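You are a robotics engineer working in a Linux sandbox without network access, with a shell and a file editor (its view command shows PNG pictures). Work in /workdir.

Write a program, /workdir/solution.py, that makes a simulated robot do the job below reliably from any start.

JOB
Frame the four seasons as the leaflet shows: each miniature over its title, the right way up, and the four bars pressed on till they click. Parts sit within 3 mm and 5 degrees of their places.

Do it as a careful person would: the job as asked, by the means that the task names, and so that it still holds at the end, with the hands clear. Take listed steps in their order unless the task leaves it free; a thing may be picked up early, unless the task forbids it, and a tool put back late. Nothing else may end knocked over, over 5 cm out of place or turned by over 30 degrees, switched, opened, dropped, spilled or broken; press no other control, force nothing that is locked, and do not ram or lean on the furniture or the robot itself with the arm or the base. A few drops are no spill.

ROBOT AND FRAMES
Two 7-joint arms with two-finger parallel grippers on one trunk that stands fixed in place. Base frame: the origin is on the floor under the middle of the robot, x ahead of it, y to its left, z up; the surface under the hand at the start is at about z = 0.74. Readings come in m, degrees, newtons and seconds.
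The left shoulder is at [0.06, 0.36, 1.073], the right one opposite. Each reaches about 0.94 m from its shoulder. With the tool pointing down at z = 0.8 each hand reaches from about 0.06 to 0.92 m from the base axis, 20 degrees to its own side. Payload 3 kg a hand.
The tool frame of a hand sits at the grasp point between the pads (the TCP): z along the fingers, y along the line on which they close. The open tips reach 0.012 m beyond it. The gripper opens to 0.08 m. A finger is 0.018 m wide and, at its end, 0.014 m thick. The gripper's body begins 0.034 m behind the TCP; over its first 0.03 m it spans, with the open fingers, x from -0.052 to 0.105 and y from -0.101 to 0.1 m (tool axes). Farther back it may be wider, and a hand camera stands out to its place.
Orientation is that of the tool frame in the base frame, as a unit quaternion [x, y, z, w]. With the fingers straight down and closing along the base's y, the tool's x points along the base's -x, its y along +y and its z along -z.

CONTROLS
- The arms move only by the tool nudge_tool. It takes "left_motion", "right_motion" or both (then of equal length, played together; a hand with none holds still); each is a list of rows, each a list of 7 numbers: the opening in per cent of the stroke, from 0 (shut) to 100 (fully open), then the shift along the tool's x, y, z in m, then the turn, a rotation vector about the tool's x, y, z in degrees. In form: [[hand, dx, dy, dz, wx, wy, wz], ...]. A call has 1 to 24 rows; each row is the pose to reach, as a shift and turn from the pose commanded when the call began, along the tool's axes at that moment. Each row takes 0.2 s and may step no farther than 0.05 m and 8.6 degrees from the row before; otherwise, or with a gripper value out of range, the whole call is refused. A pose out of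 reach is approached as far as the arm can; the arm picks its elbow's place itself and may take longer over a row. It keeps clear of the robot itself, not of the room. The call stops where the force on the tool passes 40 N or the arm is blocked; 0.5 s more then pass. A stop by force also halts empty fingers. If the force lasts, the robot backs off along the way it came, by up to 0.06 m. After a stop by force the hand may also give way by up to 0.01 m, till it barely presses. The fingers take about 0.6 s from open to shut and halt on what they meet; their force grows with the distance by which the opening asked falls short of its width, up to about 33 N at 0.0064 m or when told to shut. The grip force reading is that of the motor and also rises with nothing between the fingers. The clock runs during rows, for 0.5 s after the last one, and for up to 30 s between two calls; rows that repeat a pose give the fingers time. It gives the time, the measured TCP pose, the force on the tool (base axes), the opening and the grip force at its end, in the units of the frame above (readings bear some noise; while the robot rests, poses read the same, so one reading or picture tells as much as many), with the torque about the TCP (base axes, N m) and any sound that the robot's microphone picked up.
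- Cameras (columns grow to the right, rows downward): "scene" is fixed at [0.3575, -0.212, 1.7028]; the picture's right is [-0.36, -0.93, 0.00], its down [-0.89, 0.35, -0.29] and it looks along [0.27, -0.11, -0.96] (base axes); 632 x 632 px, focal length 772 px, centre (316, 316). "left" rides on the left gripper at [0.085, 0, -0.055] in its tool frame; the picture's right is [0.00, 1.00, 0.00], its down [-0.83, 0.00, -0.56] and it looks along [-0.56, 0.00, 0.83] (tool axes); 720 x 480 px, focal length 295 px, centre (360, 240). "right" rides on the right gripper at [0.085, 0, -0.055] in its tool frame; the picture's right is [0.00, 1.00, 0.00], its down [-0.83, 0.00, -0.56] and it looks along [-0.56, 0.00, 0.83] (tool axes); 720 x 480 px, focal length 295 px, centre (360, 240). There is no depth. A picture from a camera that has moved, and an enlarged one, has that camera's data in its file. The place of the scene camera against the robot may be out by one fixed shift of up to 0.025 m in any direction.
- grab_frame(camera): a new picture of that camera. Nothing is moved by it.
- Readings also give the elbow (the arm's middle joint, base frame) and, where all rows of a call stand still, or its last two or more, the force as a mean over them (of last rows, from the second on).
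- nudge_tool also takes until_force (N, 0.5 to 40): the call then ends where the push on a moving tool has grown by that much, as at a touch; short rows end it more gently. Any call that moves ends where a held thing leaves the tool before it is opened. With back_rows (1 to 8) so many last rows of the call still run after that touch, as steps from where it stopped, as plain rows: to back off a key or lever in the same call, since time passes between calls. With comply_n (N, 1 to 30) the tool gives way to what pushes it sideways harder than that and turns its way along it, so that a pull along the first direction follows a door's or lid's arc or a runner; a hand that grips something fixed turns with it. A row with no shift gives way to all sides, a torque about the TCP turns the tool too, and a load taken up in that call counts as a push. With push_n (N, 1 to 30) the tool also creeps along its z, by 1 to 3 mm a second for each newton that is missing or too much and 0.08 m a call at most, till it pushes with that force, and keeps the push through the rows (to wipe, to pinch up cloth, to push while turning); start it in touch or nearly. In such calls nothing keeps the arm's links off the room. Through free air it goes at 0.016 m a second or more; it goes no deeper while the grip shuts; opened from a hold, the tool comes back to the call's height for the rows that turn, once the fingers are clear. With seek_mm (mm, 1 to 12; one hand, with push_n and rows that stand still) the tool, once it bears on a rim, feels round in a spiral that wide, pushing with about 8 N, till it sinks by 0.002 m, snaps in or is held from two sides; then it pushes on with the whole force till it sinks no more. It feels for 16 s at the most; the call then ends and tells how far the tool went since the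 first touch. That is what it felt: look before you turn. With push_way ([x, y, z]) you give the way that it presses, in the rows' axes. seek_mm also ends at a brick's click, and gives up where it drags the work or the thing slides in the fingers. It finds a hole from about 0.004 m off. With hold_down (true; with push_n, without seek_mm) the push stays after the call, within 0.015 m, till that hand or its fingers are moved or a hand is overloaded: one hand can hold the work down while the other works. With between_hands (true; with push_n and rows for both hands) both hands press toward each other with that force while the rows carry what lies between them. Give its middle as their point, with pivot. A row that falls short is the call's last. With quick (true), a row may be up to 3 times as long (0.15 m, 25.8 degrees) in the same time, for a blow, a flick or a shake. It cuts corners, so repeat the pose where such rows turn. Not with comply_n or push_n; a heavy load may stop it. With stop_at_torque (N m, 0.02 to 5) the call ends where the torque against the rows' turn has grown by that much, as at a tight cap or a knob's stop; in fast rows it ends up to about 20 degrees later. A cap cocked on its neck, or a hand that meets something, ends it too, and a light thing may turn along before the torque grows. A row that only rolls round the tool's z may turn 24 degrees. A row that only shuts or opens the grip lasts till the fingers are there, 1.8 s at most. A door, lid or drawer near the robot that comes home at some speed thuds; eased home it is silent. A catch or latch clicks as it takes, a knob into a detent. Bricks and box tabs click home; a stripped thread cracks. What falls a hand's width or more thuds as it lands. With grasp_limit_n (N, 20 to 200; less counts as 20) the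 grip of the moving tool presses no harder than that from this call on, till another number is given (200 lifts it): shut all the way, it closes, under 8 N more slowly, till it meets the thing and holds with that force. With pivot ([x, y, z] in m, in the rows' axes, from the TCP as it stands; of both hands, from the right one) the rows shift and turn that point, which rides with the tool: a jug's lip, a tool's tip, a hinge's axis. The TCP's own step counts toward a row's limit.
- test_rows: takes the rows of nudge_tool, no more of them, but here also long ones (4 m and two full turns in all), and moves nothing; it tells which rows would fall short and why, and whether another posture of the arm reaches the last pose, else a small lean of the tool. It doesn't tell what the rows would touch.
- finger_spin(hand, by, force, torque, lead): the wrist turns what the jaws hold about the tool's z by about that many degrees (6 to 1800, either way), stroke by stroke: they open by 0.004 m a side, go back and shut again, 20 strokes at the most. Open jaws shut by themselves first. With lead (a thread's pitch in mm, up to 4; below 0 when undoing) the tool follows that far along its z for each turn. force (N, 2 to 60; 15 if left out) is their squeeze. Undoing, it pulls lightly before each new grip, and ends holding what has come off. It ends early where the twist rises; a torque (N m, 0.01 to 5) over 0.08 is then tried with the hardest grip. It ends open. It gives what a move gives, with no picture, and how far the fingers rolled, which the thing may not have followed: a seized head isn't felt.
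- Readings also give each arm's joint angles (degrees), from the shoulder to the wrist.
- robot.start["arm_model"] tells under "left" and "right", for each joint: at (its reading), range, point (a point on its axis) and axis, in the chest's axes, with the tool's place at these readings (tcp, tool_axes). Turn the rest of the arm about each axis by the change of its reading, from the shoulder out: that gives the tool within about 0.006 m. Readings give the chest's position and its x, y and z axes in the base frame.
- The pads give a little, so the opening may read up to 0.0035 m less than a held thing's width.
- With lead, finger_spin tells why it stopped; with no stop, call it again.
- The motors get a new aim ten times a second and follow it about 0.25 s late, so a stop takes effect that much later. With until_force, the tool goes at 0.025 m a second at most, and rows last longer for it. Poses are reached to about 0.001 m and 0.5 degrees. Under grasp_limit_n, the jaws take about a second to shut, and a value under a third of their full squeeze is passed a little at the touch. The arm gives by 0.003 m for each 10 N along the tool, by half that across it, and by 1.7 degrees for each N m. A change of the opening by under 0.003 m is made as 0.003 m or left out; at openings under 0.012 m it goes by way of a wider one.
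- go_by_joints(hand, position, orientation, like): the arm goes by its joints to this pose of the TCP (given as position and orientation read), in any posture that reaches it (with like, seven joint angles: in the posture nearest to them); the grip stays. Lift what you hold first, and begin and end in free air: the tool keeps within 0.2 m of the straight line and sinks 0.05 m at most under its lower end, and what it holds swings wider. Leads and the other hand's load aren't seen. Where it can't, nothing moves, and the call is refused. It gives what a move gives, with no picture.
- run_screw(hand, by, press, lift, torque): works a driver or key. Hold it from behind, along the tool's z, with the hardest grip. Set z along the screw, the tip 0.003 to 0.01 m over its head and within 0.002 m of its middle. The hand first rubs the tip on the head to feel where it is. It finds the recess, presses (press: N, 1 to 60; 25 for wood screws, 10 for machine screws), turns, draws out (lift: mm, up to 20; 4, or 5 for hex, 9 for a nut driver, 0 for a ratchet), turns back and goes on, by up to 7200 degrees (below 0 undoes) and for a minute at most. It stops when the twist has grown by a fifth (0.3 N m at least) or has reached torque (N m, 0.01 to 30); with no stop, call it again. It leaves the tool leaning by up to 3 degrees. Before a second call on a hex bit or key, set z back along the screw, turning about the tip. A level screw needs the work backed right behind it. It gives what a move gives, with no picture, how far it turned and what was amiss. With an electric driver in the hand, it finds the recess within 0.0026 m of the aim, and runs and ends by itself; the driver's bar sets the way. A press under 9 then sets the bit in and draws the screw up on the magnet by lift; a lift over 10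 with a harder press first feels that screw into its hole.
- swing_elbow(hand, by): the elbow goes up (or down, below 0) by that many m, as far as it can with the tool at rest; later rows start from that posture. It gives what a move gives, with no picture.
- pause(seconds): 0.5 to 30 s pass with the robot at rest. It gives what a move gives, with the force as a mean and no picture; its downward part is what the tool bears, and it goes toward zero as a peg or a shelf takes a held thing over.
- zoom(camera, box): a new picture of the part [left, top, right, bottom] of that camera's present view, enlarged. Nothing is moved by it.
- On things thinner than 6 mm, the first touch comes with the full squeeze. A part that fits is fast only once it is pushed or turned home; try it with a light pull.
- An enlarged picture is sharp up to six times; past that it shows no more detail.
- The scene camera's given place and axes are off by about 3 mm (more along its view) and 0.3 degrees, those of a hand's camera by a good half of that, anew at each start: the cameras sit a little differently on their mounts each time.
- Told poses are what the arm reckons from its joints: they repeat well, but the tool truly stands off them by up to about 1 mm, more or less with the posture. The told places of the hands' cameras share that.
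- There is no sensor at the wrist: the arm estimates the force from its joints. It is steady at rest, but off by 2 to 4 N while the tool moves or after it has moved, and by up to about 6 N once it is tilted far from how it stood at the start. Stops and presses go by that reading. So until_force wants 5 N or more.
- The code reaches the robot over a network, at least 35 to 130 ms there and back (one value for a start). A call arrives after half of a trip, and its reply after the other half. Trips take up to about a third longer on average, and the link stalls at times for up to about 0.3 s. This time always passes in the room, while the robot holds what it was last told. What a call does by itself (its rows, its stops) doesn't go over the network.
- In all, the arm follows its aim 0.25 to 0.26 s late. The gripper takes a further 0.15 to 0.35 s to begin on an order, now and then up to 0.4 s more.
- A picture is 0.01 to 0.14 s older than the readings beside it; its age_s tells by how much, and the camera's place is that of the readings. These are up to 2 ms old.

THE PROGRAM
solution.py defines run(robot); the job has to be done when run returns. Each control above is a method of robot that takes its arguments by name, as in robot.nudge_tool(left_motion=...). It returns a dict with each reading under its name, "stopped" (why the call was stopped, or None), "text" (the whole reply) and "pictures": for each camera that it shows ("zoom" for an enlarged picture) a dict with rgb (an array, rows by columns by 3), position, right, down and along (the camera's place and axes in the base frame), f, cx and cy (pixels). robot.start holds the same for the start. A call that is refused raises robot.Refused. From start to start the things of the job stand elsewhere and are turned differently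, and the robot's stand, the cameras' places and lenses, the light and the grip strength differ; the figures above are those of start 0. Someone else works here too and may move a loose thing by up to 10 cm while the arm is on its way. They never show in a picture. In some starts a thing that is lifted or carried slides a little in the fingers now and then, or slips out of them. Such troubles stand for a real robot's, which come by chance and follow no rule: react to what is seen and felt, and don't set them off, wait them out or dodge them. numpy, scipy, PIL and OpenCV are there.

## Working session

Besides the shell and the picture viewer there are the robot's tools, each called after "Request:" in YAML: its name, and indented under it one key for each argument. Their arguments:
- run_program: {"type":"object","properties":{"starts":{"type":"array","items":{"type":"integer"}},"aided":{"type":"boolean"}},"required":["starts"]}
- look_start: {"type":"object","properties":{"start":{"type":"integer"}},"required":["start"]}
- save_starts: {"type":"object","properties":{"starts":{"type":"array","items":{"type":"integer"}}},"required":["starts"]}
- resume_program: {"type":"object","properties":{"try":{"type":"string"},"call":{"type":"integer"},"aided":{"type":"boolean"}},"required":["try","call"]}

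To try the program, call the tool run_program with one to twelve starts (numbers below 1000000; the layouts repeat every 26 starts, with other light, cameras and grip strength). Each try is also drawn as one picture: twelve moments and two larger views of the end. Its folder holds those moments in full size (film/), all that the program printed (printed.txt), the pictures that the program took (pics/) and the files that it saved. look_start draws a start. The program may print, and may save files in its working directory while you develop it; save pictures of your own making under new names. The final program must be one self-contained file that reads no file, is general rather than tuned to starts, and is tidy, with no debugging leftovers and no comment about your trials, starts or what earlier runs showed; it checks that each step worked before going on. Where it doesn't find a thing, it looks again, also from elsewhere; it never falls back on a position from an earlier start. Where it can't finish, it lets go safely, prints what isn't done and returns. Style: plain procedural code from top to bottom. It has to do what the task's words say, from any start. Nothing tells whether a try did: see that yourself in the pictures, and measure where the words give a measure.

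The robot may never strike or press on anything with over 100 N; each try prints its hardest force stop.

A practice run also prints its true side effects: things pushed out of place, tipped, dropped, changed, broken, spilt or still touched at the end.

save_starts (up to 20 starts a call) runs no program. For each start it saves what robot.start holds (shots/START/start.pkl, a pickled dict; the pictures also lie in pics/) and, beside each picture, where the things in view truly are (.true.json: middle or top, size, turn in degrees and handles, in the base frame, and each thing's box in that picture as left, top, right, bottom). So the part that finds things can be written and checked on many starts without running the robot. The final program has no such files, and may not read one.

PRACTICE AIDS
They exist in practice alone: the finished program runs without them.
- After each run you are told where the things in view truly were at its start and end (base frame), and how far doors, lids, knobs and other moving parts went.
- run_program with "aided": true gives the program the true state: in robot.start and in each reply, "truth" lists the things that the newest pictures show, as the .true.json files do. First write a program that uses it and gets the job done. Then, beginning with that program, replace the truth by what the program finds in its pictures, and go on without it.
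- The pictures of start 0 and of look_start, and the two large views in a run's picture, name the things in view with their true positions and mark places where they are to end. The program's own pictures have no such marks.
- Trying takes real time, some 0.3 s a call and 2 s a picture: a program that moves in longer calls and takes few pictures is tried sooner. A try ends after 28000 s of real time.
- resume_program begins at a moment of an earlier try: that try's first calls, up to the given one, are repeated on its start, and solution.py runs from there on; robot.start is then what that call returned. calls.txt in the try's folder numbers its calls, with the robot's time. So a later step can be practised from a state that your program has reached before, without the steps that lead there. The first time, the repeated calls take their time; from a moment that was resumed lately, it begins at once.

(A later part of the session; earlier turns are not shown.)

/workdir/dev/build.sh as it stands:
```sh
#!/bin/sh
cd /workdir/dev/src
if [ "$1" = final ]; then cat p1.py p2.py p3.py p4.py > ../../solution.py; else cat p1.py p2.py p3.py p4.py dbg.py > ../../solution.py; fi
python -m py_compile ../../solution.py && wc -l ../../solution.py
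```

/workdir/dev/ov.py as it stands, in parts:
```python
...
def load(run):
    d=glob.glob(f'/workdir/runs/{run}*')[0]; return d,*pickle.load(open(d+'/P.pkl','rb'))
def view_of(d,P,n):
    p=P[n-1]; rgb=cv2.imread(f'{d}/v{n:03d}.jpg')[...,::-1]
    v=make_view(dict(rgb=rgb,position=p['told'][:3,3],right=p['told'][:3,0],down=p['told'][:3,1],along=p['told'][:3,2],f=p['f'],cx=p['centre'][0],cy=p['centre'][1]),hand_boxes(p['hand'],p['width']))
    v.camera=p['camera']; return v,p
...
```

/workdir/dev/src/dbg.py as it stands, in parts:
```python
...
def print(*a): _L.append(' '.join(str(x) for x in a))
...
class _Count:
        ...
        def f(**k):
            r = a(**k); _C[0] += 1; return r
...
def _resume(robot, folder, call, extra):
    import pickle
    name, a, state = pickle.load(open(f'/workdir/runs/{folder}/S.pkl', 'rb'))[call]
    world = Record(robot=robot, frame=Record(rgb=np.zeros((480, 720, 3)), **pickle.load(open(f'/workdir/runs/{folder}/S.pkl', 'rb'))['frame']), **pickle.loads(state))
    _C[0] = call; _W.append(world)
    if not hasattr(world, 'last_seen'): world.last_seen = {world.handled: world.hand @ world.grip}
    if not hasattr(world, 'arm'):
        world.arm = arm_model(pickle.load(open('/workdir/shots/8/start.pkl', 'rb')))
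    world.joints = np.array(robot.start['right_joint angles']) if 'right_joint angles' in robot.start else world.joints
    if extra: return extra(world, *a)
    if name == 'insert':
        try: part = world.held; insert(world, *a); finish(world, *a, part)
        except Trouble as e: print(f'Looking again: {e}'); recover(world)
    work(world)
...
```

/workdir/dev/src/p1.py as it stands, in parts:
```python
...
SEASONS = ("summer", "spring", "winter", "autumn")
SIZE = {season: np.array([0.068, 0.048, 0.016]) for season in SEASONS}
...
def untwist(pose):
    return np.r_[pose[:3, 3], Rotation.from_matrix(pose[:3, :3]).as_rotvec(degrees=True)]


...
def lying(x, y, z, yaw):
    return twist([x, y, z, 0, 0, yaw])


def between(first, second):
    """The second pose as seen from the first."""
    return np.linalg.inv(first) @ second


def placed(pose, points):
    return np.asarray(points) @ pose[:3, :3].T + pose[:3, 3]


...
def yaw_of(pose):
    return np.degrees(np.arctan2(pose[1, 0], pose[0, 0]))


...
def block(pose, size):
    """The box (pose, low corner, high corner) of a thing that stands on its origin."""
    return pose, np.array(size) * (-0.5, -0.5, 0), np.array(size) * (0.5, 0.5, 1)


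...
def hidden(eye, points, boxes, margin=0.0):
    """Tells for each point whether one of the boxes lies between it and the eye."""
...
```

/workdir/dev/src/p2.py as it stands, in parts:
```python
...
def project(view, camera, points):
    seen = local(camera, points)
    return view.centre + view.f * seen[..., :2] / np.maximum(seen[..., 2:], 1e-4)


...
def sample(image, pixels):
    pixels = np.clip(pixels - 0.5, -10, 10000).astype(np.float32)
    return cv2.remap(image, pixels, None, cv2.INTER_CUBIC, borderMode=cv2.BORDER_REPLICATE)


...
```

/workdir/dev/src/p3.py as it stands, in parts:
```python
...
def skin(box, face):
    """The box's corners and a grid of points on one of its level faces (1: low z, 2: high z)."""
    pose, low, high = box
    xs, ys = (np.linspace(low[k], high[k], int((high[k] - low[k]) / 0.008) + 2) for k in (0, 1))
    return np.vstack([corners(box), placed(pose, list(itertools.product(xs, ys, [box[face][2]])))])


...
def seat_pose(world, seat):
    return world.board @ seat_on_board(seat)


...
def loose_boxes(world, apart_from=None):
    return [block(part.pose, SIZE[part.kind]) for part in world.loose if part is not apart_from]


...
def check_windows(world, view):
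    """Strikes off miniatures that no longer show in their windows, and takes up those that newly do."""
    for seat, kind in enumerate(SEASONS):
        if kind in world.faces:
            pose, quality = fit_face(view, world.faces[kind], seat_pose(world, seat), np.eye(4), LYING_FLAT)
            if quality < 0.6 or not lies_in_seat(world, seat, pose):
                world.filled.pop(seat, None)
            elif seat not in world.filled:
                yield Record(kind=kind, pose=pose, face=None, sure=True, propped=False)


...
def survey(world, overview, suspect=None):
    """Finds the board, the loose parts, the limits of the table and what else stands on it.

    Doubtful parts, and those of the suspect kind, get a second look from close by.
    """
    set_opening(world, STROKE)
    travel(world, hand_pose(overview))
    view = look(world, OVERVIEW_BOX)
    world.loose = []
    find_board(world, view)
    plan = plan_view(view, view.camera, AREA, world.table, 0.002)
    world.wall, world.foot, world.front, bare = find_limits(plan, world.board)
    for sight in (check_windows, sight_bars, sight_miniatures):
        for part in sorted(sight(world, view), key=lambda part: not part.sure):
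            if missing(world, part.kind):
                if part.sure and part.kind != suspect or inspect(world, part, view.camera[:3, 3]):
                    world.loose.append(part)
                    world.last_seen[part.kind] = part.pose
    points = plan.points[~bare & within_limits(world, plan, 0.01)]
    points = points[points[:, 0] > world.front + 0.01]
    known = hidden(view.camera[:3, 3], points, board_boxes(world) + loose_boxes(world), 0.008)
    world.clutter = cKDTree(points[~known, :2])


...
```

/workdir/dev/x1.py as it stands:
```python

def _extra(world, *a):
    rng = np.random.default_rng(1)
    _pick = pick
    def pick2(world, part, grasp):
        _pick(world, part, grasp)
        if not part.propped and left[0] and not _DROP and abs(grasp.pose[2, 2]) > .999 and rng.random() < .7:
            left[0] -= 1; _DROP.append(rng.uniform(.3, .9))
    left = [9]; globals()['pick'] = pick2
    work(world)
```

```bash
cd /workdir; cat runs/025_start5/log.txt | cut -c1-200; ls runs/025_start5/*.jpg
```

```text
@187 survey
  tuck [  8  28   9 115  -7  38 -68] -> [ 48  32 -32 114  25  40 -89] room 0.097 -> 0.191 z 0.854
survey [3.8s] board (0.672,-0.230,0.7396,-90) wall -0.536 foot 0.885 front 0.346 clutter 1756 lon(0.854,-0.214,0.7396,-90) lon(0.812,-0.213,0.7396,-93) sho(0.712,-0.033,0.7396,-8) sho(0.682,-0.081,0.7
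next_move [0.0s] seat 5 long bar [180.   0.   0.] place None
  bar measure_loose pic2 q=0.93 d=[-0.94 -0.94  0.61  0.01 -0.18 -0.06]
  grip long bar pic3 edge q=0.91 w=0.0173 d=[-0.01 -0.02  0.41  0.13 -0.17 -0.07]
pick [0.4s] long bar w=0.0173 stance [ 0.81 -0.24  0.78 86.93  0.35  0.44] grip [-0.01 -0.02  0.41  0.13 -0.17 -0.07]
@208 insert
DROP long bar (0.584,-0.229,0.7842,-90) 0.0
Looking again: dropped the long bar.
@214 survey
  tuck [ 48  23 -36 130  25  34 -97] -> [ 47  22 -35 130  24  33 -96] room 0.158 -> 0.154 z 0.853
  tuck [ 57  13 -46 126   8  48 -62] -> [ 26   9 -14 126  -1  47 -55] room 0.129 -> 0.095 z 0.950
  tuck [ 25  16 -17  72   7 108   9] -> [ 29  16 -22  71   8 109   8] room 0.103 -> 0.107 z 1.241
  bar triangulate pic5 q=1.00 d=[ 0.25 -0.02 -0.09  0.   -0.06  0.01]
inspect [2.4s] long bar found True sure True propped False (0.854,-0.214,0.7396,90) tilt 0.0 pic5
  tuck [  16   51   -1   69  -16   53 -111] -> [  35   56  -30   70   14   53 -124] room 0.136 -> 0.193 z 0.889
  bar triangulate pic6 q=0.96 d=[-0.18  0.09 -0.7  -0.42 -0.03 -0.  ]
inspect [2.6s] long bar found True sure False propped True (0.629,-0.227,0.7703,89) tilt 0.4 pic6
  face sight_miniatures pic6 q=0.61 d=[-3.17  1.17  1.4   0.02 -0.03  1.64]
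         ~^^^^^^^^^
  File "solution.py", line 1069, in survey
    for part in sorted(sight(world, view), key=lambda part: not part.sure):
                ~~~~~~^^^^^^^^^^^^^^^^^^^^^^^^^^^^^^^^^^^^^^^^^^^^^^^^^^^^
  File "solution.py", line 985, in sight_miniatures
    yield from seek_miniature(world, view, kind)
  File "solution.py", line 961, in seek_miniature
    point = np.r_[world.last_seen[kind][:2, 3] + step, world.table + 0.012]
                  ~~~~~~~~~~~~~~~^^^^^^
KeyError: 'winter'
runs/025_start5/v001.jpg
runs/025_start5/v002.jpg
runs/025_start5/v003.jpg
runs/025_start5/v004.jpg
runs/025_start5/v005.jpg
runs/025_start5/v006.jpg
```

```bash
cd /workdir; python - <<'E'
import re
p='dev/src/p3.py'; s=open(p).read()
s=s.replace('''    """Strikes off miniatures that no longer show in their windows, and takes up those that newly do."""
    for seat, kind in enumerate(SEASONS):
        if kind in world.faces:
''','''    """Strikes off miniatures that no longer show in their windows, and takes up those that newly do."""
    for seat, kind in enumerate(SEASONS):
        face = skin(block(seat_pose(world, seat), SIZE[kind]), 2)
        if kind in world.faces and hidden(view.camera[:3, 3], face, loose_boxes(world)).mean() < 0.1:
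''')
s=s.replace("for sight in (check_windows, sight_bars, sight_miniatures):","for sight in (sight_bars, check_windows, sight_miniatures):")
open(p,'w').write(s)
p='dev/src/dbg.py'; s=open(p).read()
s=s.replace("world.last_seen = {world.handled: world.hand @ world.grip}","world.last_seen = {k: seat_pose(world, i) for i, k in enumerate(SEASONS)}")
open(p,'w').write(s)
E
dev/resume.sh 021_start5 187 dev/x1.py
```

```text
(no output)
```

Request:
resume_program:
  try: "021_start5"
  call: 187

```text
start 5: the program ran to its end; ended at 878 s after 266 calls; force stops 0; side effects: none; picture: runs/026_start5/film.png
truly, at the start (base frame, m): frame backboard middle [0.671, -0.227, 0.752], turned -90.0 degrees; autumn miniature middle [0.508, -0.226, 0.748], turned 113.0 degrees; winter miniature middle [0.503, -0.43, 0.748], turned -114.0 degrees; spring miniature middle [0.719, -0.435, 0.748], turned 5.0 degrees; summer miniature middle [0.812, -0.444, 0.748], turned 89.0 degrees; long frame bar middle [0.81, -0.209, 0.752], turned -93.0 degrees; short frame bar middle [0.681, -0.079, 0.752], turned -90.0 degrees; long frame bar middle [0.853, -0.21, 0.752], turned -90.0 degrees; short frame bar middle [0.711, -0.03, 0.752], turned -98.0 degrees; rinsing grid middle [0.615, 0.112, 0.767], turned 90.0 degrees; rinsing grid middle [0.703, 0.112, 0.767], turned 90.0 degrees; yellow rinsing cup middle [0.615, 0.195, 0.762], turned 90.0 degrees; blue rinsing cup middle [0.703, 0.195, 0.762], turned 90.0 degrees; rinsing grid middle [0.791, 0.112, 0.767], turned 90.0 degrees; red rinsing cup middle [0.791, 0.195, 0.762], turned 90.0 degrees
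truly, at the end (base frame, m): frame backboard middle [0.671, -0.227, 0.752], turned -90.0 degrees; autumn miniature middle [0.638, -0.184, 0.762], turned -90.0 degrees; winter miniature middle [0.639, -0.27, 0.762], turned -90.0 degrees; spring miniature middle [0.71, -0.184, 0.762], turned -90.0 degrees; summer miniature middle [0.711, -0.27, 0.762], turned -90.0 degrees; long frame bar middle [0.55, -0.23, 0.749], turned -95.0 degrees; short frame bar middle [0.681, -0.079, 0.752], turned -90.0 degrees; long frame bar middle [0.583, -0.227, 0.766], turned -90.0 degrees; short frame bar middle [0.711, -0.03, 0.752], turned -98.0 degrees; yellow rinsing cup middle [0.615, 0.195, 0.762], turned 90.0 degrees; brush washer base middle [0.675, 0.35, 0.758], turned -90.0 degrees; red ringed brush middle [0.67, 0.483, 0.761], turned -90.0 degrees; yellow ringed brush middle [0.67, 0.514, 0.761], turned -90.0 degrees
Looking again: no long bar is in sight.
Looking again: no long bar is in sight.
Looking again: no long bar is in sight.
Looking again: no long bar is in sight.
Looking again: no long bar is in sight.
Looking again: no long bar is in sight.
Looking again: no long bar is in sight.
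Looking again: no long bar is in sight.
END filled [0, 1, 2, 3, 5] elbow [0.051, 67.3, 10.0] cpu 68
```

```bash
cd /workdir; grep -vE "tuck|^@|  grip|ERR|t=|measure_loose" runs/026_start5/log.txt | cut -c1-170 | head -50
```

```text
  bar sight_bars pic1 q=0.00 d=[-0.    0.43  0.02 -0.02  0.    0.22]
  bar sight_bars pic1 q=0.00 d=[-0.    0.07 -0.   -0.   -0.    1.82]
survey [3.9s] board (0.672,-0.229,0.7396,-90) wall -0.536 foot 0.885 front 0.344 clutter 1755 lon(0.854,-0.213,0.7396,90) lon(0.812,-0.213,0.7396,87) sho(0.682,-0.081,0.7
next_move [0.0s] seat 5 long bar [180.   0.   0.] place None
pick [0.3s] long bar w=0.0173 stance [ 0.81 -0.24  0.78 87.02  0.02  0.01] grip [-0.4  -0.02  1.15  0.11  0.17 -0.08]
DROP long bar (0.584,-0.228,0.7843,-90) 0.0
Looking again: dropped the long bar.
  bar triangulate pic5 q=0.95 d=[ 0.12 -0.02 -0.11  0.01  0.03 -0.02]
inspect [2.4s] long bar found True sure True propped False (0.854,-0.213,0.7396,-90) tilt 0.0 pic5
  bar triangulate pic6 q=0.94 d=[-0.36 -0.11 -0.66  0.42 -0.01 -0.05]
inspect [2.2s] long bar found True sure False propped True (0.630,-0.225,0.7699,-91) tilt 0.4 pic6
survey [8.3s] board (0.672,-0.229,0.7396,-90) wall -0.536 foot 0.885 front 0.344 clutter 1734 lon(0.854,-0.213,0.7396,-90) sho(0.712,-0.032,0.7396,-8) sho(0.684,-0.081,0.
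next_move [0.3s] seat 5 long bar [180.   0.   0.] place (0.524,-0.226,0.7396,-91)
pick [0.3s] long bar w=0.0174 stance [ 0.63 -0.22  0.81 88.19  0.   -0.68] grip [-0.   -0.04  0.1  -0.03 -0.15 -0.24]
survey [3.7s] board (0.672,-0.229,0.7396,-90) wall -0.536 foot 0.885 front 0.346 clutter 1727 lon(0.524,-0.228,0.7396,-92) lon(0.854,-0.214,0.7396,90) sho(0.712,-0.033,0.
next_move [0.0s] seat 5 long bar [180.   0.   0.] place None
pick [0.3s] long bar w=0.0173 stance [ 0.52 -0.26  0.78 88.33 -0.04 -0.02] grip [ 0.2  -0.02  0.69  0.02 -0.31 -0.2 ]
DROP long bar (0.583,-0.228,0.7851,-90) 0.0
Looking again: dropped the long bar.
  bar triangulate pic14 q=0.99 d=[-0.35  0.02 -0.13 -0.01 -0.05  0.04]
inspect [2.2s] long bar found True sure True propped False (0.854,-0.214,0.7396,90) tilt 0.0 pic14
survey [5.6s] board (0.672,-0.229,0.7396,-90) wall -0.536 foot 0.885 front 0.344 clutter 3303 lon(0.854,-0.214,0.7396,90) sho(0.712,-0.032,0.7396,-8) sho(0.682,-0.081,0.7
next_move [0.8s] seat 5 long bar [  0.   0. -21.] place (0.799,-0.376,0.7396,180)
pick [0.3s] long bar w=0.0175 stance [  0.85  -0.21   0.78  90.05  -0.03 -20.88] grip [ 0.03 -0.26 -1.02 -0.08  0.6   0.21]
survey [3.3s] board (0.672,-0.230,0.7396,-90) wall -0.536 foot 0.901 front 0.346 clutter 3286 lon(0.791,-0.377,0.7396,1) sho(0.712,-0.032,0.7396,-8) sho(0.683,-0.081,0.73
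next_move [0.0s] seat 5 long bar [180.   0.   0.] place None
pick [0.4s] long bar w=0.017 stance [  0.82  -0.37   0.78 181.1    0.31  -0.24] grip [-0.35 -0.06  2.2  -0.34  0.45  0.1 ]
DROP long bar (0.632,-0.260,0.8116,-67) 0.0
Looking again: dropped the long bar.
  bar triangulate pic22 q=0.98 d=[-3.83 -0.03 -0.57  0.23  0.07 -0.03]
inspect [2.3s] long bar found True sure False propped True (0.666,-0.283,0.7693,-51) tilt 0.2 pic22
survey [5.7s] board (0.672,-0.230,0.7396,-90) wall -0.536 foot 0.899 front 0.342 clutter 3327 sho(0.714,-0.033,0.7396,-8) sho(0.685,-0.081,0.7396,-0) lon(0.666,-0.283,0.7
next_move [0.3s] seat 5 long bar [0. 0. 0.] place (0.672,-0.406,0.7396,-6)
pick [0.3s] long bar w=0.0173 stance [  0.67  -0.29   0.81 -50.94  -0.02   0.27] grip [ 0.01 -0.05 -0.1  -0.07  0.1   0.1 ]
survey [3.0s] board (0.672,-0.229,0.7396,-90) wall -0.536 foot 0.899 front 0.346 clutter 3291 lon(0.667,-0.406,0.7396,-6) sho(0.712,-0.032,0.7396,-8) sho(0.684,-0.081,0.7
next_move [0.0s] seat 5 long bar [180.   0.   0.] place None
pick [0.4s] long bar w=0.0173 stance [  0.7   -0.41   0.78 173.9    0.32   0.09] grip [-0.77 -0.03  1.25 -0.3   0.28  0.15]
  LOW [ 0.37 -0.31  0.75 -0.33 -0.2   0.04]
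  bar finish pic34 q=0.92 d=[ 0.26 -0.16  1.14  0.01  0.05  0.07]
SEATED [ 0.26 -0.16  1.14  0.01  0.05  0.07]
  PRESS True [ 0.93  0.35 -0.03]
survey [2.8s] board (0.672,-0.229,0.7396,-90) wall -0.536 foot 0.899 front 0.344 clutter 3323 sho(0.712,-0.032,0.7396,-8) sho(0.682,-0.081,0.7396,-0)
next_move TROUBLE no long bar is in sight
Looking again: no long bar is in sight.
survey [3.1s] board (0.672,-0.229,0.7396,-90) wall -0.536 foot 0.901 front 0.344 clutter 3324 sho(0.714,-0.033,0.7396,-8) sho(0.682,-0.081,0.7396,-0)
next_move TROUBLE no long bar is in sight
Looking again: no long bar is in sight.
  face check_windows pic37 q=0.69 d=[ 0.37  0.93 -0.72  0.12  0.12  0.61]
survey [2.9s] board (0.672,-0.230,0.7396,-90) wall -0.536 foot 0.895 front 0.288 clutter 3369 sho(0.685,-0.081,0.7396,-0) sho(0.712,-0.033,0.7396,-8)
next_move TROUBLE no long bar is in sight
```

```bash
cd /workdir; dev/build.sh; rm -rf dev/src_v026; cp -r dev/src dev/src_v026
```

```text
1616 ../../solution.py
```

Request:
run_program:
  starts: [2,3,5,6,7,9,11,13]

```text
start 2: the program ran to its end; ended at 598 s after 312 calls; force stops 0; side effects: none; picture: runs/027_start2/film.png
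truly, at the start (base frame, m): frame backboard middle [0.627, -0.247, 0.752], turned 1.0 degrees; autumn miniature middle [0.598, -0.441, 0.748], turned -113.0 degrees; winter miniature middle [0.708, -0.467, 0.748], turned 62.0 degrees; spring miniature middle [0.805, -0.427, 0.748], turned -92.0 degrees; summer miniature middle [0.817, -0.52, 0.748], turned 21.0 degrees; long frame bar middle [0.833, -0.26, 0.752], turned -98.0 degrees; short frame bar middle [0.698, -0.089, 0.752], turned -81.0 degrees; long frame bar middle [0.904, -0.242, 0.752], turned -91.0 degrees; short frame bar middle [0.73, -0.027, 0.752], turned 85.0 degrees; rinsing grid middle [0.665, 0.062, 0.767], turned 90.0 degrees; yellow rinsing cup middle [0.665, 0.145, 0.762], turned 90.0 degrees; rinsing grid middle [0.753, 0.062, 0.767], turned 90.0 degrees; blue rinsing cup middle [0.753, 0.145, 0.762], turned 90.0 degrees; brush washer base middle [0.725, 0.3, 0.758], turned -90.0 degrees
truly, at the end (base frame, m): frame backboard middle [0.627, -0.246, 0.752], turned 1.0 degrees; autumn miniature middle [0.584, -0.28, 0.762], turned 1.0 degrees; winter miniature middle [0.67, -0.279, 0.762], turned 1.0 degrees; spring miniature middle [0.583, -0.209, 0.762], turned 1.0 degrees; summer miniature middle [0.669, -0.207, 0.762], turned 1.0 degrees; long frame bar middle [0.626, -0.158, 0.766], turned -179.0 degrees; short frame bar middle [0.524, -0.248, 0.766], turned 1.0 degrees; long frame bar middle [0.628, -0.334, 0.766], turned -179.0 degrees; short frame bar middle [0.73, -0.245, 0.766], turned -179.0 degrees
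The four seasons are framed.
END filled [0, 1, 2, 3, 4, 5, 6, 7] elbow [0.106, 47.5, 7.0] cpu 78

start 3: the program ran to its end; ended at 517 s after 250 calls; force stops 0; side effects: none; picture: runs/027_start3/film.png
truly, at the start (base frame, m): frame backboard middle [0.601, -0.2, 0.752], turned 171.0 degrees; autumn miniature middle [0.624, -0.367, 0.748], turned -93.0 degrees; winter miniature middle [0.707, -0.474, 0.748], turned -39.0 degrees; spring miniature middle [0.762, -0.374, 0.748], turned 93.0 degrees; summer miniature middle [0.818, -0.468, 0.748], turned 86.0 degrees; long frame bar middle [0.8, -0.21, 0.752], turned -90.0 degrees; short frame bar middle [0.628, -0.029, 0.752], turned 90.0 degrees; long frame bar middle [0.838, -0.283, 0.752], turned -92.0 degrees; short frame bar middle [0.585, 0.031, 0.752], turned -83.0 degrees; rinsing grid middle [0.615, 0.112, 0.767], turned 90.0 degrees; yellow rinsing cup middle [0.615, 0.195, 0.762], turned 90.0 degrees; rinsing grid middle [0.703, 0.112, 0.767], turned 90.0 degrees; blue rinsing cup middle [0.703, 0.195, 0.762], turned 90.0 degrees; rinsing grid middle [0.791, 0.112, 0.767], turned 90.0 degrees; red rinsing cup middle [0.791, 0.195, 0.762], turned 90.0 degrees; brush washer base middle [0.675, 0.35, 0.758], turned -90.0 degrees
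truly, at the end (base frame, m): frame backboard middle [0.601, -0.198, 0.752], turned 170.0 degrees; autumn miniature middle [0.624, -0.367, 0.748], turned -93.0 degrees; winter miniature middle [0.707, -0.474, 0.748], turned -39.0 degrees; spring miniature middle [0.762, -0.374, 0.748], turned 93.0 degrees; summer miniature middle [0.553, -0.229, 0.762], turned 171.0 degrees; long frame bar middle [0.8, -0.21, 0.752], turned -90.0 degrees; short frame bar middle [0.628, -0.029, 0.752], turned 90.0 degrees; long frame bar middle [0.838, -0.283, 0.752], turned -92.0 degrees; short frame bar middle [0.585, 0.031, 0.752], turned -83.0 degrees; rinsing grid middle [0.615, 0.112, 0.767], turned 90.0 degrees; rinsing grid middle [0.703, 0.112, 0.767], turned 90.0 degrees; frame leaflet middle [0.98, -0.242, 0.873], turned -90.0 degrees; yellow rinsing cup middle [0.615, 0.195, 0.762], turned 90.0 degrees; rinsing grid middle [0.791, 0.112, 0.767], turned 90.0 degrees; brush washer base middle [0.675, 0.35, 0.758], turned -90.0 degrees; red ringed brush middle [0.67, 0.483, 0.761], turned -90.0 degrees
Looking again: the fingers met something at the summer.
Looking again: the summer is no longer where it was.
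Looking again: the summer is no longer where it was.
Looking again: the summer is no longer where it was.
Looking again: the fingers met something at the summer.
Looking again: the summer is no longer where it was.
Looking again: the summer is no longer where it was.
Not done: summer, spring, winter, autumn, long bar, long bar, short bar, short bar.
END filled [] elbow [0.064, 40.3, 17.0] cpu 94

start 5: the program ran to its end; ended at 658 s after 325 calls; force stops 0; side effects: none; picture: runs/027_start5/film.png
truly, at the start (base frame, m): frame backboard middle [0.671, -0.227, 0.752], turned -90.0 degrees; autumn miniature middle [0.508, -0.226, 0.748], turned 113.0 degrees; winter miniature middle [0.503, -0.43, 0.748], turned -114.0 degrees; spring miniature middle [0.719, -0.435, 0.748], turned 5.0 degrees; summer miniature middle [0.812, -0.444, 0.748], turned 89.0 degrees; long frame bar middle [0.81, -0.209, 0.752], turned -93.0 degrees; short frame bar middle [0.681, -0.079, 0.752], turned -90.0 degrees; long frame bar middle [0.853, -0.21, 0.752], turned -90.0 degrees; short frame bar middle [0.711, -0.03, 0.752], turned -98.0 degrees; rinsing grid middle [0.615, 0.112, 0.767], turned 90.0 degrees; rinsing grid middle [0.703, 0.112, 0.767], turned 90.0 degrees; yellow rinsing cup middle [0.615, 0.195, 0.762], turned 90.0 degrees; blue rinsing cup middle [0.703, 0.195, 0.762], turned 90.0 degrees; rinsing grid middle [0.791, 0.112, 0.767], turned 90.0 degrees; red rinsing cup middle [0.791, 0.195, 0.762], turned 90.0 degrees
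truly, at the end (base frame, m): frame backboard middle [0.671, -0.227, 0.752], turned -90.0 degrees; autumn miniature middle [0.638, -0.184, 0.762], turned -90.0 degrees; winter miniature middle [0.639, -0.27, 0.762], turned -90.0 degrees; spring miniature middle [0.71, -0.185, 0.762], turned -90.0 degrees; summer miniature middle [0.71, -0.27, 0.762], turned -90.0 degrees; long frame bar middle [0.583, -0.227, 0.766], turned -90.0 degrees; short frame bar middle [0.672, -0.33, 0.766], turned -90.0 degrees; long frame bar middle [0.759, -0.227, 0.766], turned -90.0 degrees; short frame bar middle [0.671, -0.124, 0.766], turned -90.0 degrees; yellow rinsing cup middle [0.615, 0.195, 0.762], turned 90.0 degrees; brush washer base middle [0.675, 0.35, 0.758], turned -90.0 degrees; red ringed brush middle [0.67, 0.483, 0.761], turned -90.0 degrees; yellow ringed brush middle [0.67, 0.514, 0.761], turned -90.0 degrees
The four seasons are framed.
END filled [0, 1, 2, 3, 5, 4, 7, 6] elbow [0.073, 61.2, 9.0] cpu 88

start 6: the program ran to its end; ended at 605 s after 317 calls; force stops 0; side effects: none; picture: runs/027_start6/film.png
truly, at the start (base frame, m): frame backboard middle [0.663, -0.199, 0.752], turned -94.0 degrees; autumn miniature middle [0.547, -0.411, 0.748], turned -75.0 degrees; winter miniature middle [0.666, -0.391, 0.748], turned 38.0 degrees; spring miniature middle [0.773, -0.474, 0.748], turned 33.0 degrees; summer miniature middle [0.818, -0.383, 0.748], turned 88.0 degrees; long frame bar middle [0.81, -0.202, 0.752], turned -92.0 degrees; short frame bar middle [0.723, -0.021, 0.752], turned -80.0 degrees; long frame bar middle [0.853, -0.191, 0.752], turned -94.0 degrees; short frame bar middle [0.722, 0.037, 0.752], turned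 -87.0 degrees; rinsing grid middle [0.615, 0.112, 0.767], turned 90.0 degrees; yellow rinsing cup middle [0.615, 0.195, 0.762], turned 90.0 degrees; rinsing grid middle [0.703, 0.112, 0.767], turned 90.0 degrees; blue rinsing cup middle [0.703, 0.195, 0.762], turned 90.0 degrees; rinsing grid middle [0.791, 0.112, 0.767], turned 90.0 degrees; red rinsing cup middle [0.791, 0.195, 0.762], turned 90.0 degrees; brush washer base middle [0.675, 0.35, 0.758], turned -90.0 degrees
truly, at the end (base frame, m): frame backboard middle [0.663, -0.199, 0.752], turned -94.0 degrees; autumn miniature middle [0.633, -0.154, 0.762], turned -94.0 degrees; winter miniature middle [0.626, -0.24, 0.762], turned -94.0 degrees; spring miniature middle [0.705, -0.159, 0.762], turned -94.0 degrees; summer miniature middle [0.699, -0.245, 0.762], turned -94.0 degrees; long frame bar middle [0.575, -0.193, 0.766], turned -94.0 degrees; short frame bar middle [0.656, -0.302, 0.766], turned -94.0 degrees; long frame bar middle [0.75, -0.205, 0.766], turned 86.0 degrees; short frame bar middle [0.67, -0.096, 0.766], turned -94.0 degrees; yellow rinsing cup middle [0.615, 0.195, 0.762], turned 90.0 degrees; brush washer base middle [0.675, 0.35, 0.758], turned -90.0 degrees; red ringed brush middle [0.67, 0.482, 0.761], turned -90.0 degrees; yellow ringed brush middle [0.67, 0.513, 0.761], turned -90.0 degrees
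The four seasons are framed.
END filled [0, 1, 2, 3, 5, 4, 7, 6] elbow [0.046, 67.5, 8.0] cpu 76

start 7: the program ran to its end; ended at 743 s after 404 calls; force stops 0; side effects: none; picture: runs/027_start7/film.png
truly, at the start (base frame, m): frame backboard middle [0.592, -0.261, 0.752], turned 157.0 degrees; autumn miniature middle [0.575, -0.459, 0.748], turned 91.0 degrees; winter miniature middle [0.724, -0.495, 0.748], turned 145.0 degrees; spring miniature middle [0.86, -0.415, 0.748], turned -153.0 degrees; summer miniature middle [0.829, -0.508, 0.748], turned -166.0 degrees; long frame bar middle [0.768, -0.229, 0.752], turned -94.0 degrees; short frame bar middle [0.78, -0.082, 0.752], turned 83.0 degrees; long frame bar middle [0.848, -0.248, 0.752], turned -101.0 degrees; short frame bar middle [0.754, -0.005, 0.752], turned -101.0 degrees; rinsing grid middle [0.665, 0.062, 0.767], turned 90.0 degrees; yellow rinsing cup middle [0.665, 0.145, 0.762], turned 90.0 degrees; rinsing grid middle [0.753, 0.062, 0.767], turned 90.0 degrees; blue rinsing cup middle [0.753, 0.145, 0.762], turned 90.0 degrees; rinsing grid middle [0.841, 0.062, 0.767], turned 90.0 degrees; red rinsing cup middle [0.841, 0.145, 0.762], turned 90.0 degrees; brush washer base middle [0.725, 0.3, 0.758], turned -90.0 degrees
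truly, at the end (base frame, m): frame backboard middle [0.592, -0.261, 0.752], turned 157.0 degrees; autumn miniature middle [0.645, -0.247, 0.762], turned 157.0 degrees; winter miniature middle [0.566, -0.214, 0.762], turned 157.0 degrees; spring miniature middle [0.617, -0.314, 0.762], turned 157.0 degrees; summer miniature middle [0.537, -0.281, 0.762], turned 157.0 degrees; long frame bar middle [0.558, -0.342, 0.766], turned -23.0 degrees; short frame bar middle [0.497, -0.221, 0.766], turned -23.0 degrees; long frame bar middle [0.627, -0.18, 0.766], turned -23.0 degrees; short frame bar middle [0.687, -0.301, 0.766], turned 157.0 degrees
Looking again: a move was stopped: stopped in row 7 (right hand): the held thing left the tool; the commanded pose is now the measured one.
Looking again: the short bar would not go into its seat.
The four seasons are framed.
END filled [0, 1, 2, 3, 4, 5, 7, 6] elbow [0.089, 56.8, 10.0] cpu 93

start 9: the program ran to its end; ended at 823 s after 408 calls; force stops 0; side effects: none; picture: runs/027_start9/film.png
truly, at the start (base frame, m): frame backboard middle [0.691, -0.204, 0.752], turned -83.0 degrees; autumn miniature middle [0.526, -0.425, 0.748], turned 113.0 degrees; winter miniature middle [0.654, -0.419, 0.748], turned 71.0 degrees; spring miniature middle [0.782, -0.425, 0.748], turned -100.0 degrees; summer miniature middle [0.875, -0.448, 0.748], turned 60.0 degrees; long frame bar middle [0.834, -0.197, 0.752], turned -94.0 degrees; short frame bar middle [0.698, -0.033, 0.752], turned -94.0 degrees; long frame bar middle [0.896, -0.214, 0.752], turned -88.0 degrees; short frame bar middle [0.721, 0.025, 0.752], turned -89.0 degrees; rinsing grid middle [0.665, 0.112, 0.767], turned 90.0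 degrees; yellow rinsing cup middle [0.665, 0.195, 0.762], turned 90.0 degrees; rinsing grid middle [0.753, 0.112, 0.767], turned 90.0 degrees; blue rinsing cup middle [0.753, 0.195, 0.762], turned 90.0 degrees
truly, at the end (base frame, m): frame backboard middle [0.692, -0.203, 0.752], turned -83.0 degrees; autumn miniature middle [0.654, -0.165, 0.762], turned -83.0 degrees; winter miniature middle [0.664, -0.25, 0.762], turned -83.0 degrees; spring miniature middle [0.725, -0.156, 0.762], turned -83.0 degrees; summer miniature middle [0.736, -0.241, 0.762], turned -83.0 degrees; long frame bar middle [0.605, -0.214, 0.766], turned -83.0 degrees; short frame bar middle [0.679, -0.101, 0.766], turned -83.0 degrees; long frame bar middle [0.779, -0.193, 0.766], turned -83.0 degrees; short frame bar middle [0.705, -0.306, 0.766], turned -83.0 degrees; yellow rinsing cup middle [0.665, 0.195, 0.762], turned 90.0 degrees
Looking again: the spring is no longer where it was.
Looking again: a move was stopped: stopped in row 6 (right hand): the held thing left the tool; the commanded pose is now the measured one.
The four seasons are framed.
END filled [0, 1, 2, 3, 5, 4, 6, 7] elbow [0.05, 56.8, 6.0] cpu 115

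start 11: the program ran to its end; ended at 632 s after 328 calls; force stops 0; side effects: none; picture: runs/027_start11/film.png
truly, at the start (base frame, m): frame backboard middle [0.671, -0.185, 0.752], turned -87.0 degrees; autumn miniature middle [0.453, -0.198, 0.748], turned -109.0 degrees; winter miniature middle [0.65, -0.391, 0.748], turned -39.0 degrees; spring miniature middle [0.754, -0.431, 0.748], turned -96.0 degrees; summer miniature middle [0.829, -0.411, 0.748], turned 88.0 degrees; long frame bar middle [0.812, -0.191, 0.752], turned -89.0 degrees; short frame bar middle [0.633, -0.028, 0.752], turned -86.0 degrees; long frame bar middle [0.853, -0.21, 0.752], turned -90.0 degrees; short frame bar middle [0.728, 0.037, 0.752], turned -107.0 degrees; blue rinsing cup middle [0.703, 0.195, 0.762], turned 90.0 degrees; yellow rinsing cup middle [0.615, 0.195, 0.762], turned 90.0 degrees; rinsing grid middle [0.703, 0.112, 0.767], turned 90.0 degrees; rinsing grid middle [0.615, 0.112, 0.767], turned 90.0 degrees; red rinsing cup middle [0.791, 0.195, 0.762], turned 90.0 degrees; rinsing grid middle [0.791, 0.112, 0.767], turned 90.0 degrees; black thumb nut middle [0.82, 0.265, 0.748], turned 90.0 degrees
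truly, at the end (base frame, m): frame backboard middle [0.671, -0.185, 0.752], turned -87.0 degrees; autumn miniature middle [0.636, -0.143, 0.762], turned -87.0 degrees; winter miniature middle [0.64, -0.23, 0.762], turned -87.0 degrees; spring miniature middle [0.708, -0.139, 0.762], turned -86.0 degrees; summer miniature middle [0.712, -0.225, 0.762], turned -87.0 degrees; long frame bar middle [0.583, -0.19, 0.766], turned -87.0 degrees; short frame bar middle [0.665, -0.082, 0.766], turned -87.0 degrees; long frame bar middle [0.759, -0.18, 0.766], turned -87.0 degrees; short frame bar middle [0.677, -0.287, 0.766], turned -87.0 degrees; yellow rinsing cup middle [0.615, 0.195, 0.762], turned 90.0 degrees; brush washer base middle [0.675, 0.35, 0.758], turned -90.0 degrees; red ringed brush middle [0.67, 0.483, 0.761], turned -90.0 degrees; yellow ringed brush middle [0.67, 0.514, 0.761], turned -90.0 degrees
Looking again: the long bar is no longer where it was.
Looking again: there is no way to take hold of the short bar.
The four seasons are framed.
END filled [0, 1, 2, 3, 5, 4, 6, 7] elbow [0.062, 62.9, 10.0] cpu 85

start 13: the program ran to its end; ended at 670 s after 355 calls; force stops 0; side effects: none; picture: runs/027_start13/film.png
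truly, at the start (base frame, m): frame backboard middle [0.653, -0.186, 0.752], turned -95.0 degrees; autumn miniature middle [0.579, -0.359, 0.748], turned -78.0 degrees; winter miniature middle [0.657, -0.42, 0.748], turned 79.0 degrees; spring miniature middle [0.792, -0.468, 0.748], turned -24.0 degrees; summer miniature middle [0.824, -0.291, 0.748], turned 86.0 degrees; long frame bar middle [0.837, -0.11, 0.752], turned -88.0 degrees; short frame bar middle [0.718, -0.031, 0.752], turned -93.0 degrees; long frame bar middle [0.876, -0.209, 0.752], turned -90.0 degrees; short frame bar middle [0.676, 0.023, 0.752], turned -93.0 degrees; rinsing grid middle [0.665, 0.112, 0.767], turned 90.0 degrees; yellow rinsing cup middle [0.665, 0.195, 0.762], turned 90.0 degrees; rinsing grid middle [0.753, 0.112, 0.767], turned 90.0 degrees; blue rinsing cup middle [0.753, 0.195, 0.762], turned 90.0 degrees; rinsing grid middle [0.841, 0.112, 0.767], turned 90.0 degrees; red rinsing cup middle [0.841, 0.195, 0.762], turned 90.0 degrees; brush washer base middle [0.725, 0.35, 0.758], turned -90.0 degrees
truly, at the end (base frame, m): frame backboard middle [0.653, -0.186, 0.752], turned -95.0 degrees; autumn miniature middle [0.624, -0.14, 0.762], turned -94.0 degrees; winter miniature middle [0.617, -0.226, 0.762], turned -95.0 degrees; spring miniature middle [0.695, -0.146, 0.762], turned -95.0 degrees; summer miniature middle [0.688, -0.232, 0.762], turned -95.0 degrees; long frame bar middle [0.566, -0.178, 0.766], turned -95.0 degrees; short frame bar middle [0.645, -0.288, 0.766], turned -95.0 degrees; long frame bar middle [0.741, -0.193, 0.766], turned -95.0 degrees; short frame bar middle [0.662, -0.083, 0.766], turned -95.0 degrees; yellow rinsing cup middle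 [0.665, 0.195, 0.762], turned 90.0 degrees
The four seasons are framed.
END filled [0, 1, 2, 3, 5, 4, 7, 6] elbow [0.081, 66.0, 10.0] cpu 83
```

```bash
cd /workdir; grep -vE "tuck|  grip" runs/027_start3/log.txt | cut -c1-190 | head -50
```

```text
@1 survey
  bar sight_bars pic1 q=0.00 d=[-0.    0.45  0.01 -0.01  0.    0.43]
survey [7.7s] board (0.601,-0.197,0.7400,171) wall -0.532 foot 0.883 front 0.344 clutter 1450 lon(0.802,-0.208,0.7400,-90) lon(0.840,-0.281,0.7400,88) sho(0.628,-0.025,0.7400,0) sho(0.585,0.
calibrate [1.5s] mount [-1.93  0.16  3.09  0.05 -0.03  0.11] table 0.7402
@19 survey
survey [6.8s] board (0.602,-0.199,0.7402,171) wall -0.532 foot 0.881 front 0.346 clutter 1598 lon(0.801,-0.210,0.7402,90) lon(0.839,-0.283,0.7402,88) sho(0.586,0.031,0.7402,7) sho(0.629,-0.0
next_move [3.0s] seat 0 summer [24. 32. -0.] place (0.526,-0.402,0.7402,86)
  face measure_loose pic9 q=0.09 d=[ 5.72 -2.25 -0.82  0.12 -0.11  9.19]
pick TROUBLE the summer is no longer where it was
Looking again: the summer is no longer where it was.
@38 survey
inspect [0.0s] summer found True sure True propped False (0.795,-0.487,0.7402,82) tilt 0.0 pic10
survey [7.4s] board (0.602,-0.199,0.7402,171) wall -0.532 foot 0.881 front 0.350 clutter 1568 lon(0.838,-0.283,0.7402,88) lon(0.801,-0.210,0.7402,90) sho(0.586,0.031,0.7402,7) sho(0.628,-0.0
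next_move [3.4s] seat 0 summer [180. -16.   0.] place (0.530,-0.402,0.7402,-8)
  face measure_loose pic11 q=0.89 d=[ 1.49  0.33  1.58  0.09 -0.02  0.1 ]
  fit measure_loose pic11 q=0.95 d=[-1.88 -0.53 -0.88 -0.14 -0.11  0.17]
pick [0.5s] summer w=0.047 stance [  0.8   -0.48   0.77 -97.76 -15.77   0.15] grip [ 0.8  -0.15 -0.72  0.02  0.06 -0.09]
  t=144.4 row 8 (right hand): the force on the tool changed by as much as  [] F=[-1.0, -0.3, -0.1] w=0.047
@68 survey
  bar sight_bars pic14 q=0.00 d=[ 0.   -0.3   0.01  0.01 -0.    0.41]
survey [7.1s] board (0.602,-0.199,0.7402,171) wall -0.534 foot 0.881 front 0.348 clutter 1581 lon(0.801,-0.211,0.7402,-90) lon(0.839,-0.283,0.7402,-92) sho(0.586,0.031,0.7402,7) sho(0.629,-0
next_move [0.0s] seat 0 summer [0. 0. 0.] place None
  face measure_loose pic15 q=0.98 d=[ 1.43 -0.17 -0.7   0.02 -0.15 -0.08]
pick [0.6s] summer w=0.047 stance [ 0.53 -0.4   0.77 -7.44 -0.2   0.4 ] grip [ 0.6   0.03 -0.96  0.17  0.53  0.19]
@89 insert
  ERR [ 0.17 -0.1  22.1   0.02 -0.39 -0.29]
  ERR [-0.07 -0.11 -0.05 -0.07 -0.01  0.26]
  t=208.3 row 5 (right hand): the force on the tool changed by as much as  [] F=[0.0, 0.6, -0.4] w=0.047
  LOW [ 0.    0.11  2.7  -0.01 -0.05  0.27]
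  ERR [ 0.19  0.05  0.33 -0.   -0.04 -0.22]
  t=214.7 row 6 (right hand): the force on the tool changed by as much as  [] F=[-0.6, 0.6, -0.6] w=0.047
  LOW [-0.25 -0.14  2.73 -0.   -0.05 -0.26]
  ERR [-0.29 -0.02  0.3  -0.06  0.01  0.26]
  t=221.5 row 8 (right hand): the force on the tool changed by as much as  [] F=[-1.1, 1.1, 1.4] w=0.047
  LOW [-0.26 -0.05  0.1   0.12  0.    0.14]
  face finish pic28 q=0.96 d=[ 2.63  0.1  -2.4   0.94 -1.71  0.21]
SEATED [ 2.63  0.1  -2.4   0.94 -1.71  0.21]
Looking again: the summer does not lie right in its seat.
@121 survey
  face inspect pic30 q=0.95 d=[ 2.53  1.    4.74 -0.27 -7.33  1.79]
inspect [0.1s] summer found True sure True propped True (0.551,-0.231,0.7587,173) tilt 7.4 pic30
survey [6.4s] board (0.602,-0.200,0.7402,171) wall -0.534 foot 0.881 front 0.346 clutter 1565 lon(0.801,-0.211,0.7402,90) lon(0.838,-0.283,0.7402,-92) sho(0.628,-0.028,0.7402,0) sho(0.586,0.
next_move [0.5s] seat 0 summer [0. 0. 0.] place (0.526,-0.344,0.7402,173)
  face measure_loose pic31 q=0.80 d=[ 1.45  0.1  -6.69  2.3   2.1  -1.25]
  t=267.1 row 12 (right hand): the force on the tool changed by as much as [] F=[0.2, -0.4, 0.5] w=0.0581
pick TROUBLE the fingers met something at the summer
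Looking again: the fingers met something at the summer.
@138 survey
  face inspect pic33 q=0.94 d=[ 2.86  1.54  4.71  0.13 -7.73  2.03]
inspect [0.1s] summer found True sure True propped True (0.551,-0.231,0.7590,173) tilt 7.8 pic33
```

```bash
cd /workdir; cat dev/ov.py; python dev/ov.py 027_start3 11 15 28 30
```

```text
import sys,pickle,glob
exec(''.join(open(f'/workdir/dev/src/p{k}.py').read() for k in (1,2,3,4)))
np.set_printoptions(precision=2,suppress=True,linewidth=160)
def load(run):
    d=glob.glob(f'/workdir/runs/{run}*')[0]; return d,*pickle.load(open(d+'/P.pkl','rb'))
def view_of(d,P,n):
    p=P[n-1]; rgb=cv2.imread(f'{d}/v{n:03d}.jpg')[...,::-1]
    v=make_view(dict(rgb=rgb,position=p['told'][:3,3],right=p['told'][:3,0],down=p['told'][:3,1],along=p['told'][:3,2],f=p['f'],cx=p['centre'][0],cy=p['centre'][1]),hand_boxes(p['hand'],p['width']))
    v.camera=p['camera']; return v,p
def draw(im,v,marks,pose,boxes,k=1):
    e=find_edges(v,marks,pose,boxes,.0007)
    if not len(e[0]): return
    m=misses(v,v.camera,pose,e); pixel=np.linalg.norm(v.camera[:3,3]-pose[:3,3])/v.f
    for q,mm,st in zip(project(v,v.camera,placed(pose,e[0][:,:3])),m,e[3]):
        c=(0,255,0) if abs(mm)<max(.0004/pixel,.8) and st>2 else (0,255,255) if abs(mm)<max(.0004/pixel,.8) else (0,0,255)
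        cv2.circle(im,(int((q[0]-.5)*16),int((q[1]-.5)*16)),20,c,-1,cv2.LINE_AA,4)
if __name__=='__main__':
    d,P,F=load(sys.argv[1]); ims=[]
    for n in map(int,sys.argv[2:]):
        v,p=view_of(d,P,n); im=v.rgb[...,::-1].astype('u1').copy()
        for k,who,cam,pose,guess,*rest in F:
            if k==n and rest: draw(im,v,rest[0],pose,rest[1])
        cv2.putText(im,str(n),(5,25),0,.8,(255,255,255),2); ims.append(im)
    if len(ims)%2: ims.append(ims[0]*0)
    cv2.imwrite('/workdir/dev/a.png',np.vstack([np.hstack(ims[k:k+2]) for k in range(0,len(ims),2)]))
```

View /workdir/dev/a.png

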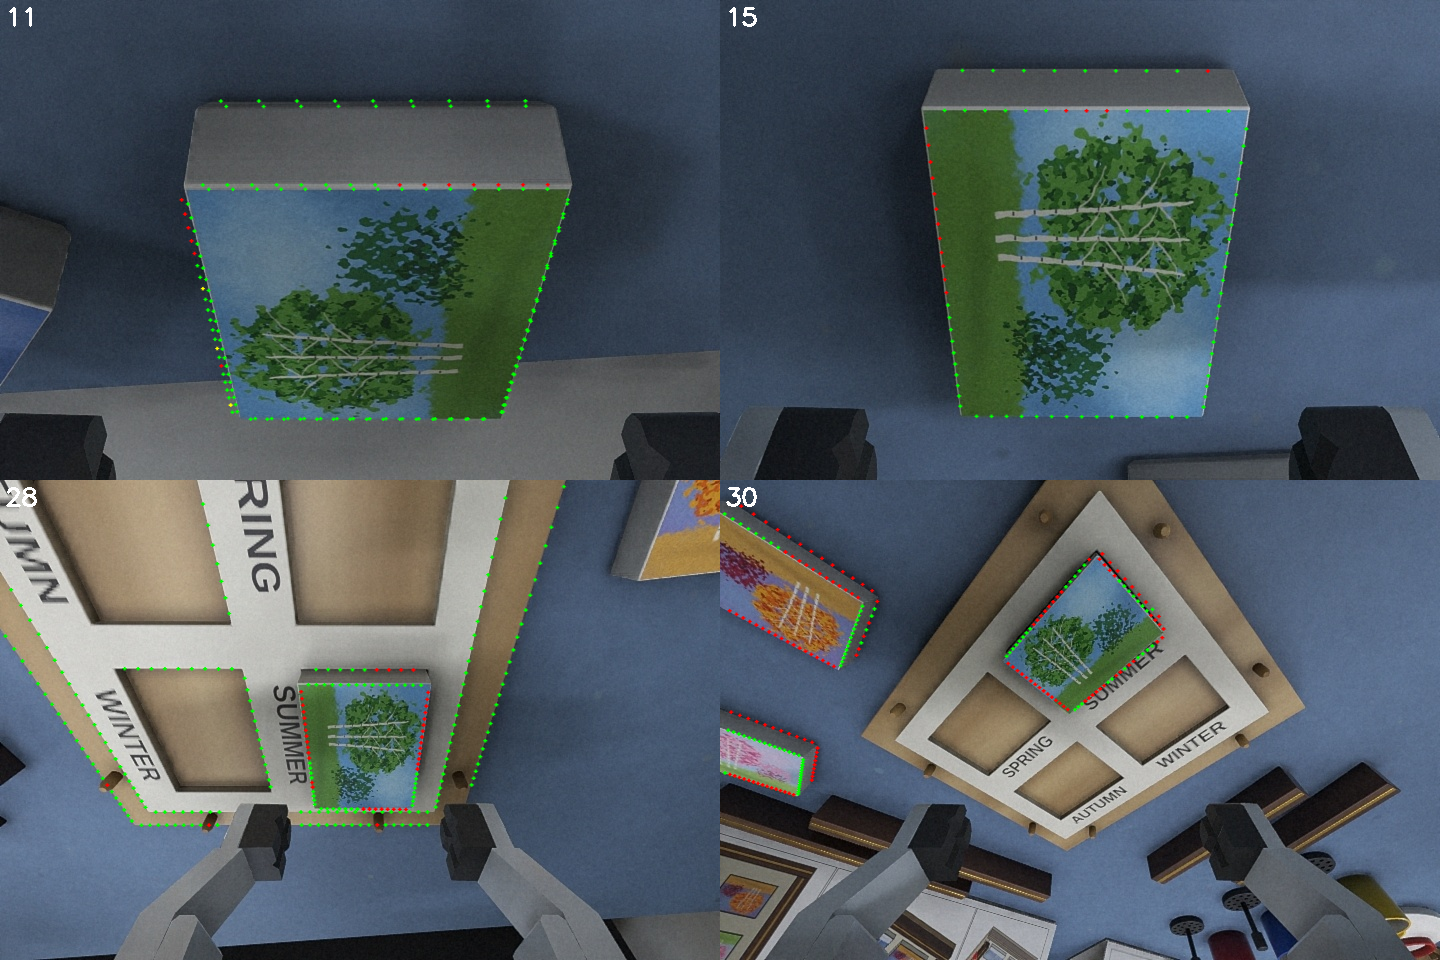

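```bash
cd /workdir; cat > dev/t16.py <<'E'
import sys; sys.argv=['x']; exec(open('/workdir/dev/ov.py').read().split("if __name__")[0])
d,P,F=load('027_start3'); v,p=view_of(d,P,11)
fs=[f for f in F if f[0]==11]; print([(f[1]) for f in fs])
pose=fs[-1][3]; print(untwist(between(lying(*pose[:2,3],p['table'],yaw_of(pose)),pose))*(1e3,1e3,1e3,1,1,1), pose[:3,3], yaw_of(pose))
# rectified picture
x,y=np.meshgrid(np.arange(-.040,.040,.0001),np.arange(.030,-.030,-.0001))
ims=[]
for n,ps in ((11,pose),(15,[f for f in F if f[0]==15][-1][3])):
    v,p=view_of(d,P,n)
    im=sample(v.rgb,project(v,v.camera,placed(ps,np.stack([x,y,np.full_like(x,.016)],-1))))[...,::-1].clip(0,255).astype('u1').copy()
    im=cv2.convertScaleAbs(im,alpha=1.5)
    for a in range(60,740,20):
        for b in (60,540): cv2.circle(im,(a,b),1,(0,0,255),-1)
    for b in range(60,540,20):
        for a in (60,740): cv2.circle(im,(a,b),1,(0,0,255),-1)
    ims.append(im)
cv2.imwrite('/workdir/dev/a.png',np.hstack(ims))
E
python dev/t16.py
```

```text
['measure_loose', 'measure_loose']
[ 0.   -0.    0.69 -0.05 -0.13 -0.  ] [ 0.8  -0.49  0.74] 82.47641662701561
```

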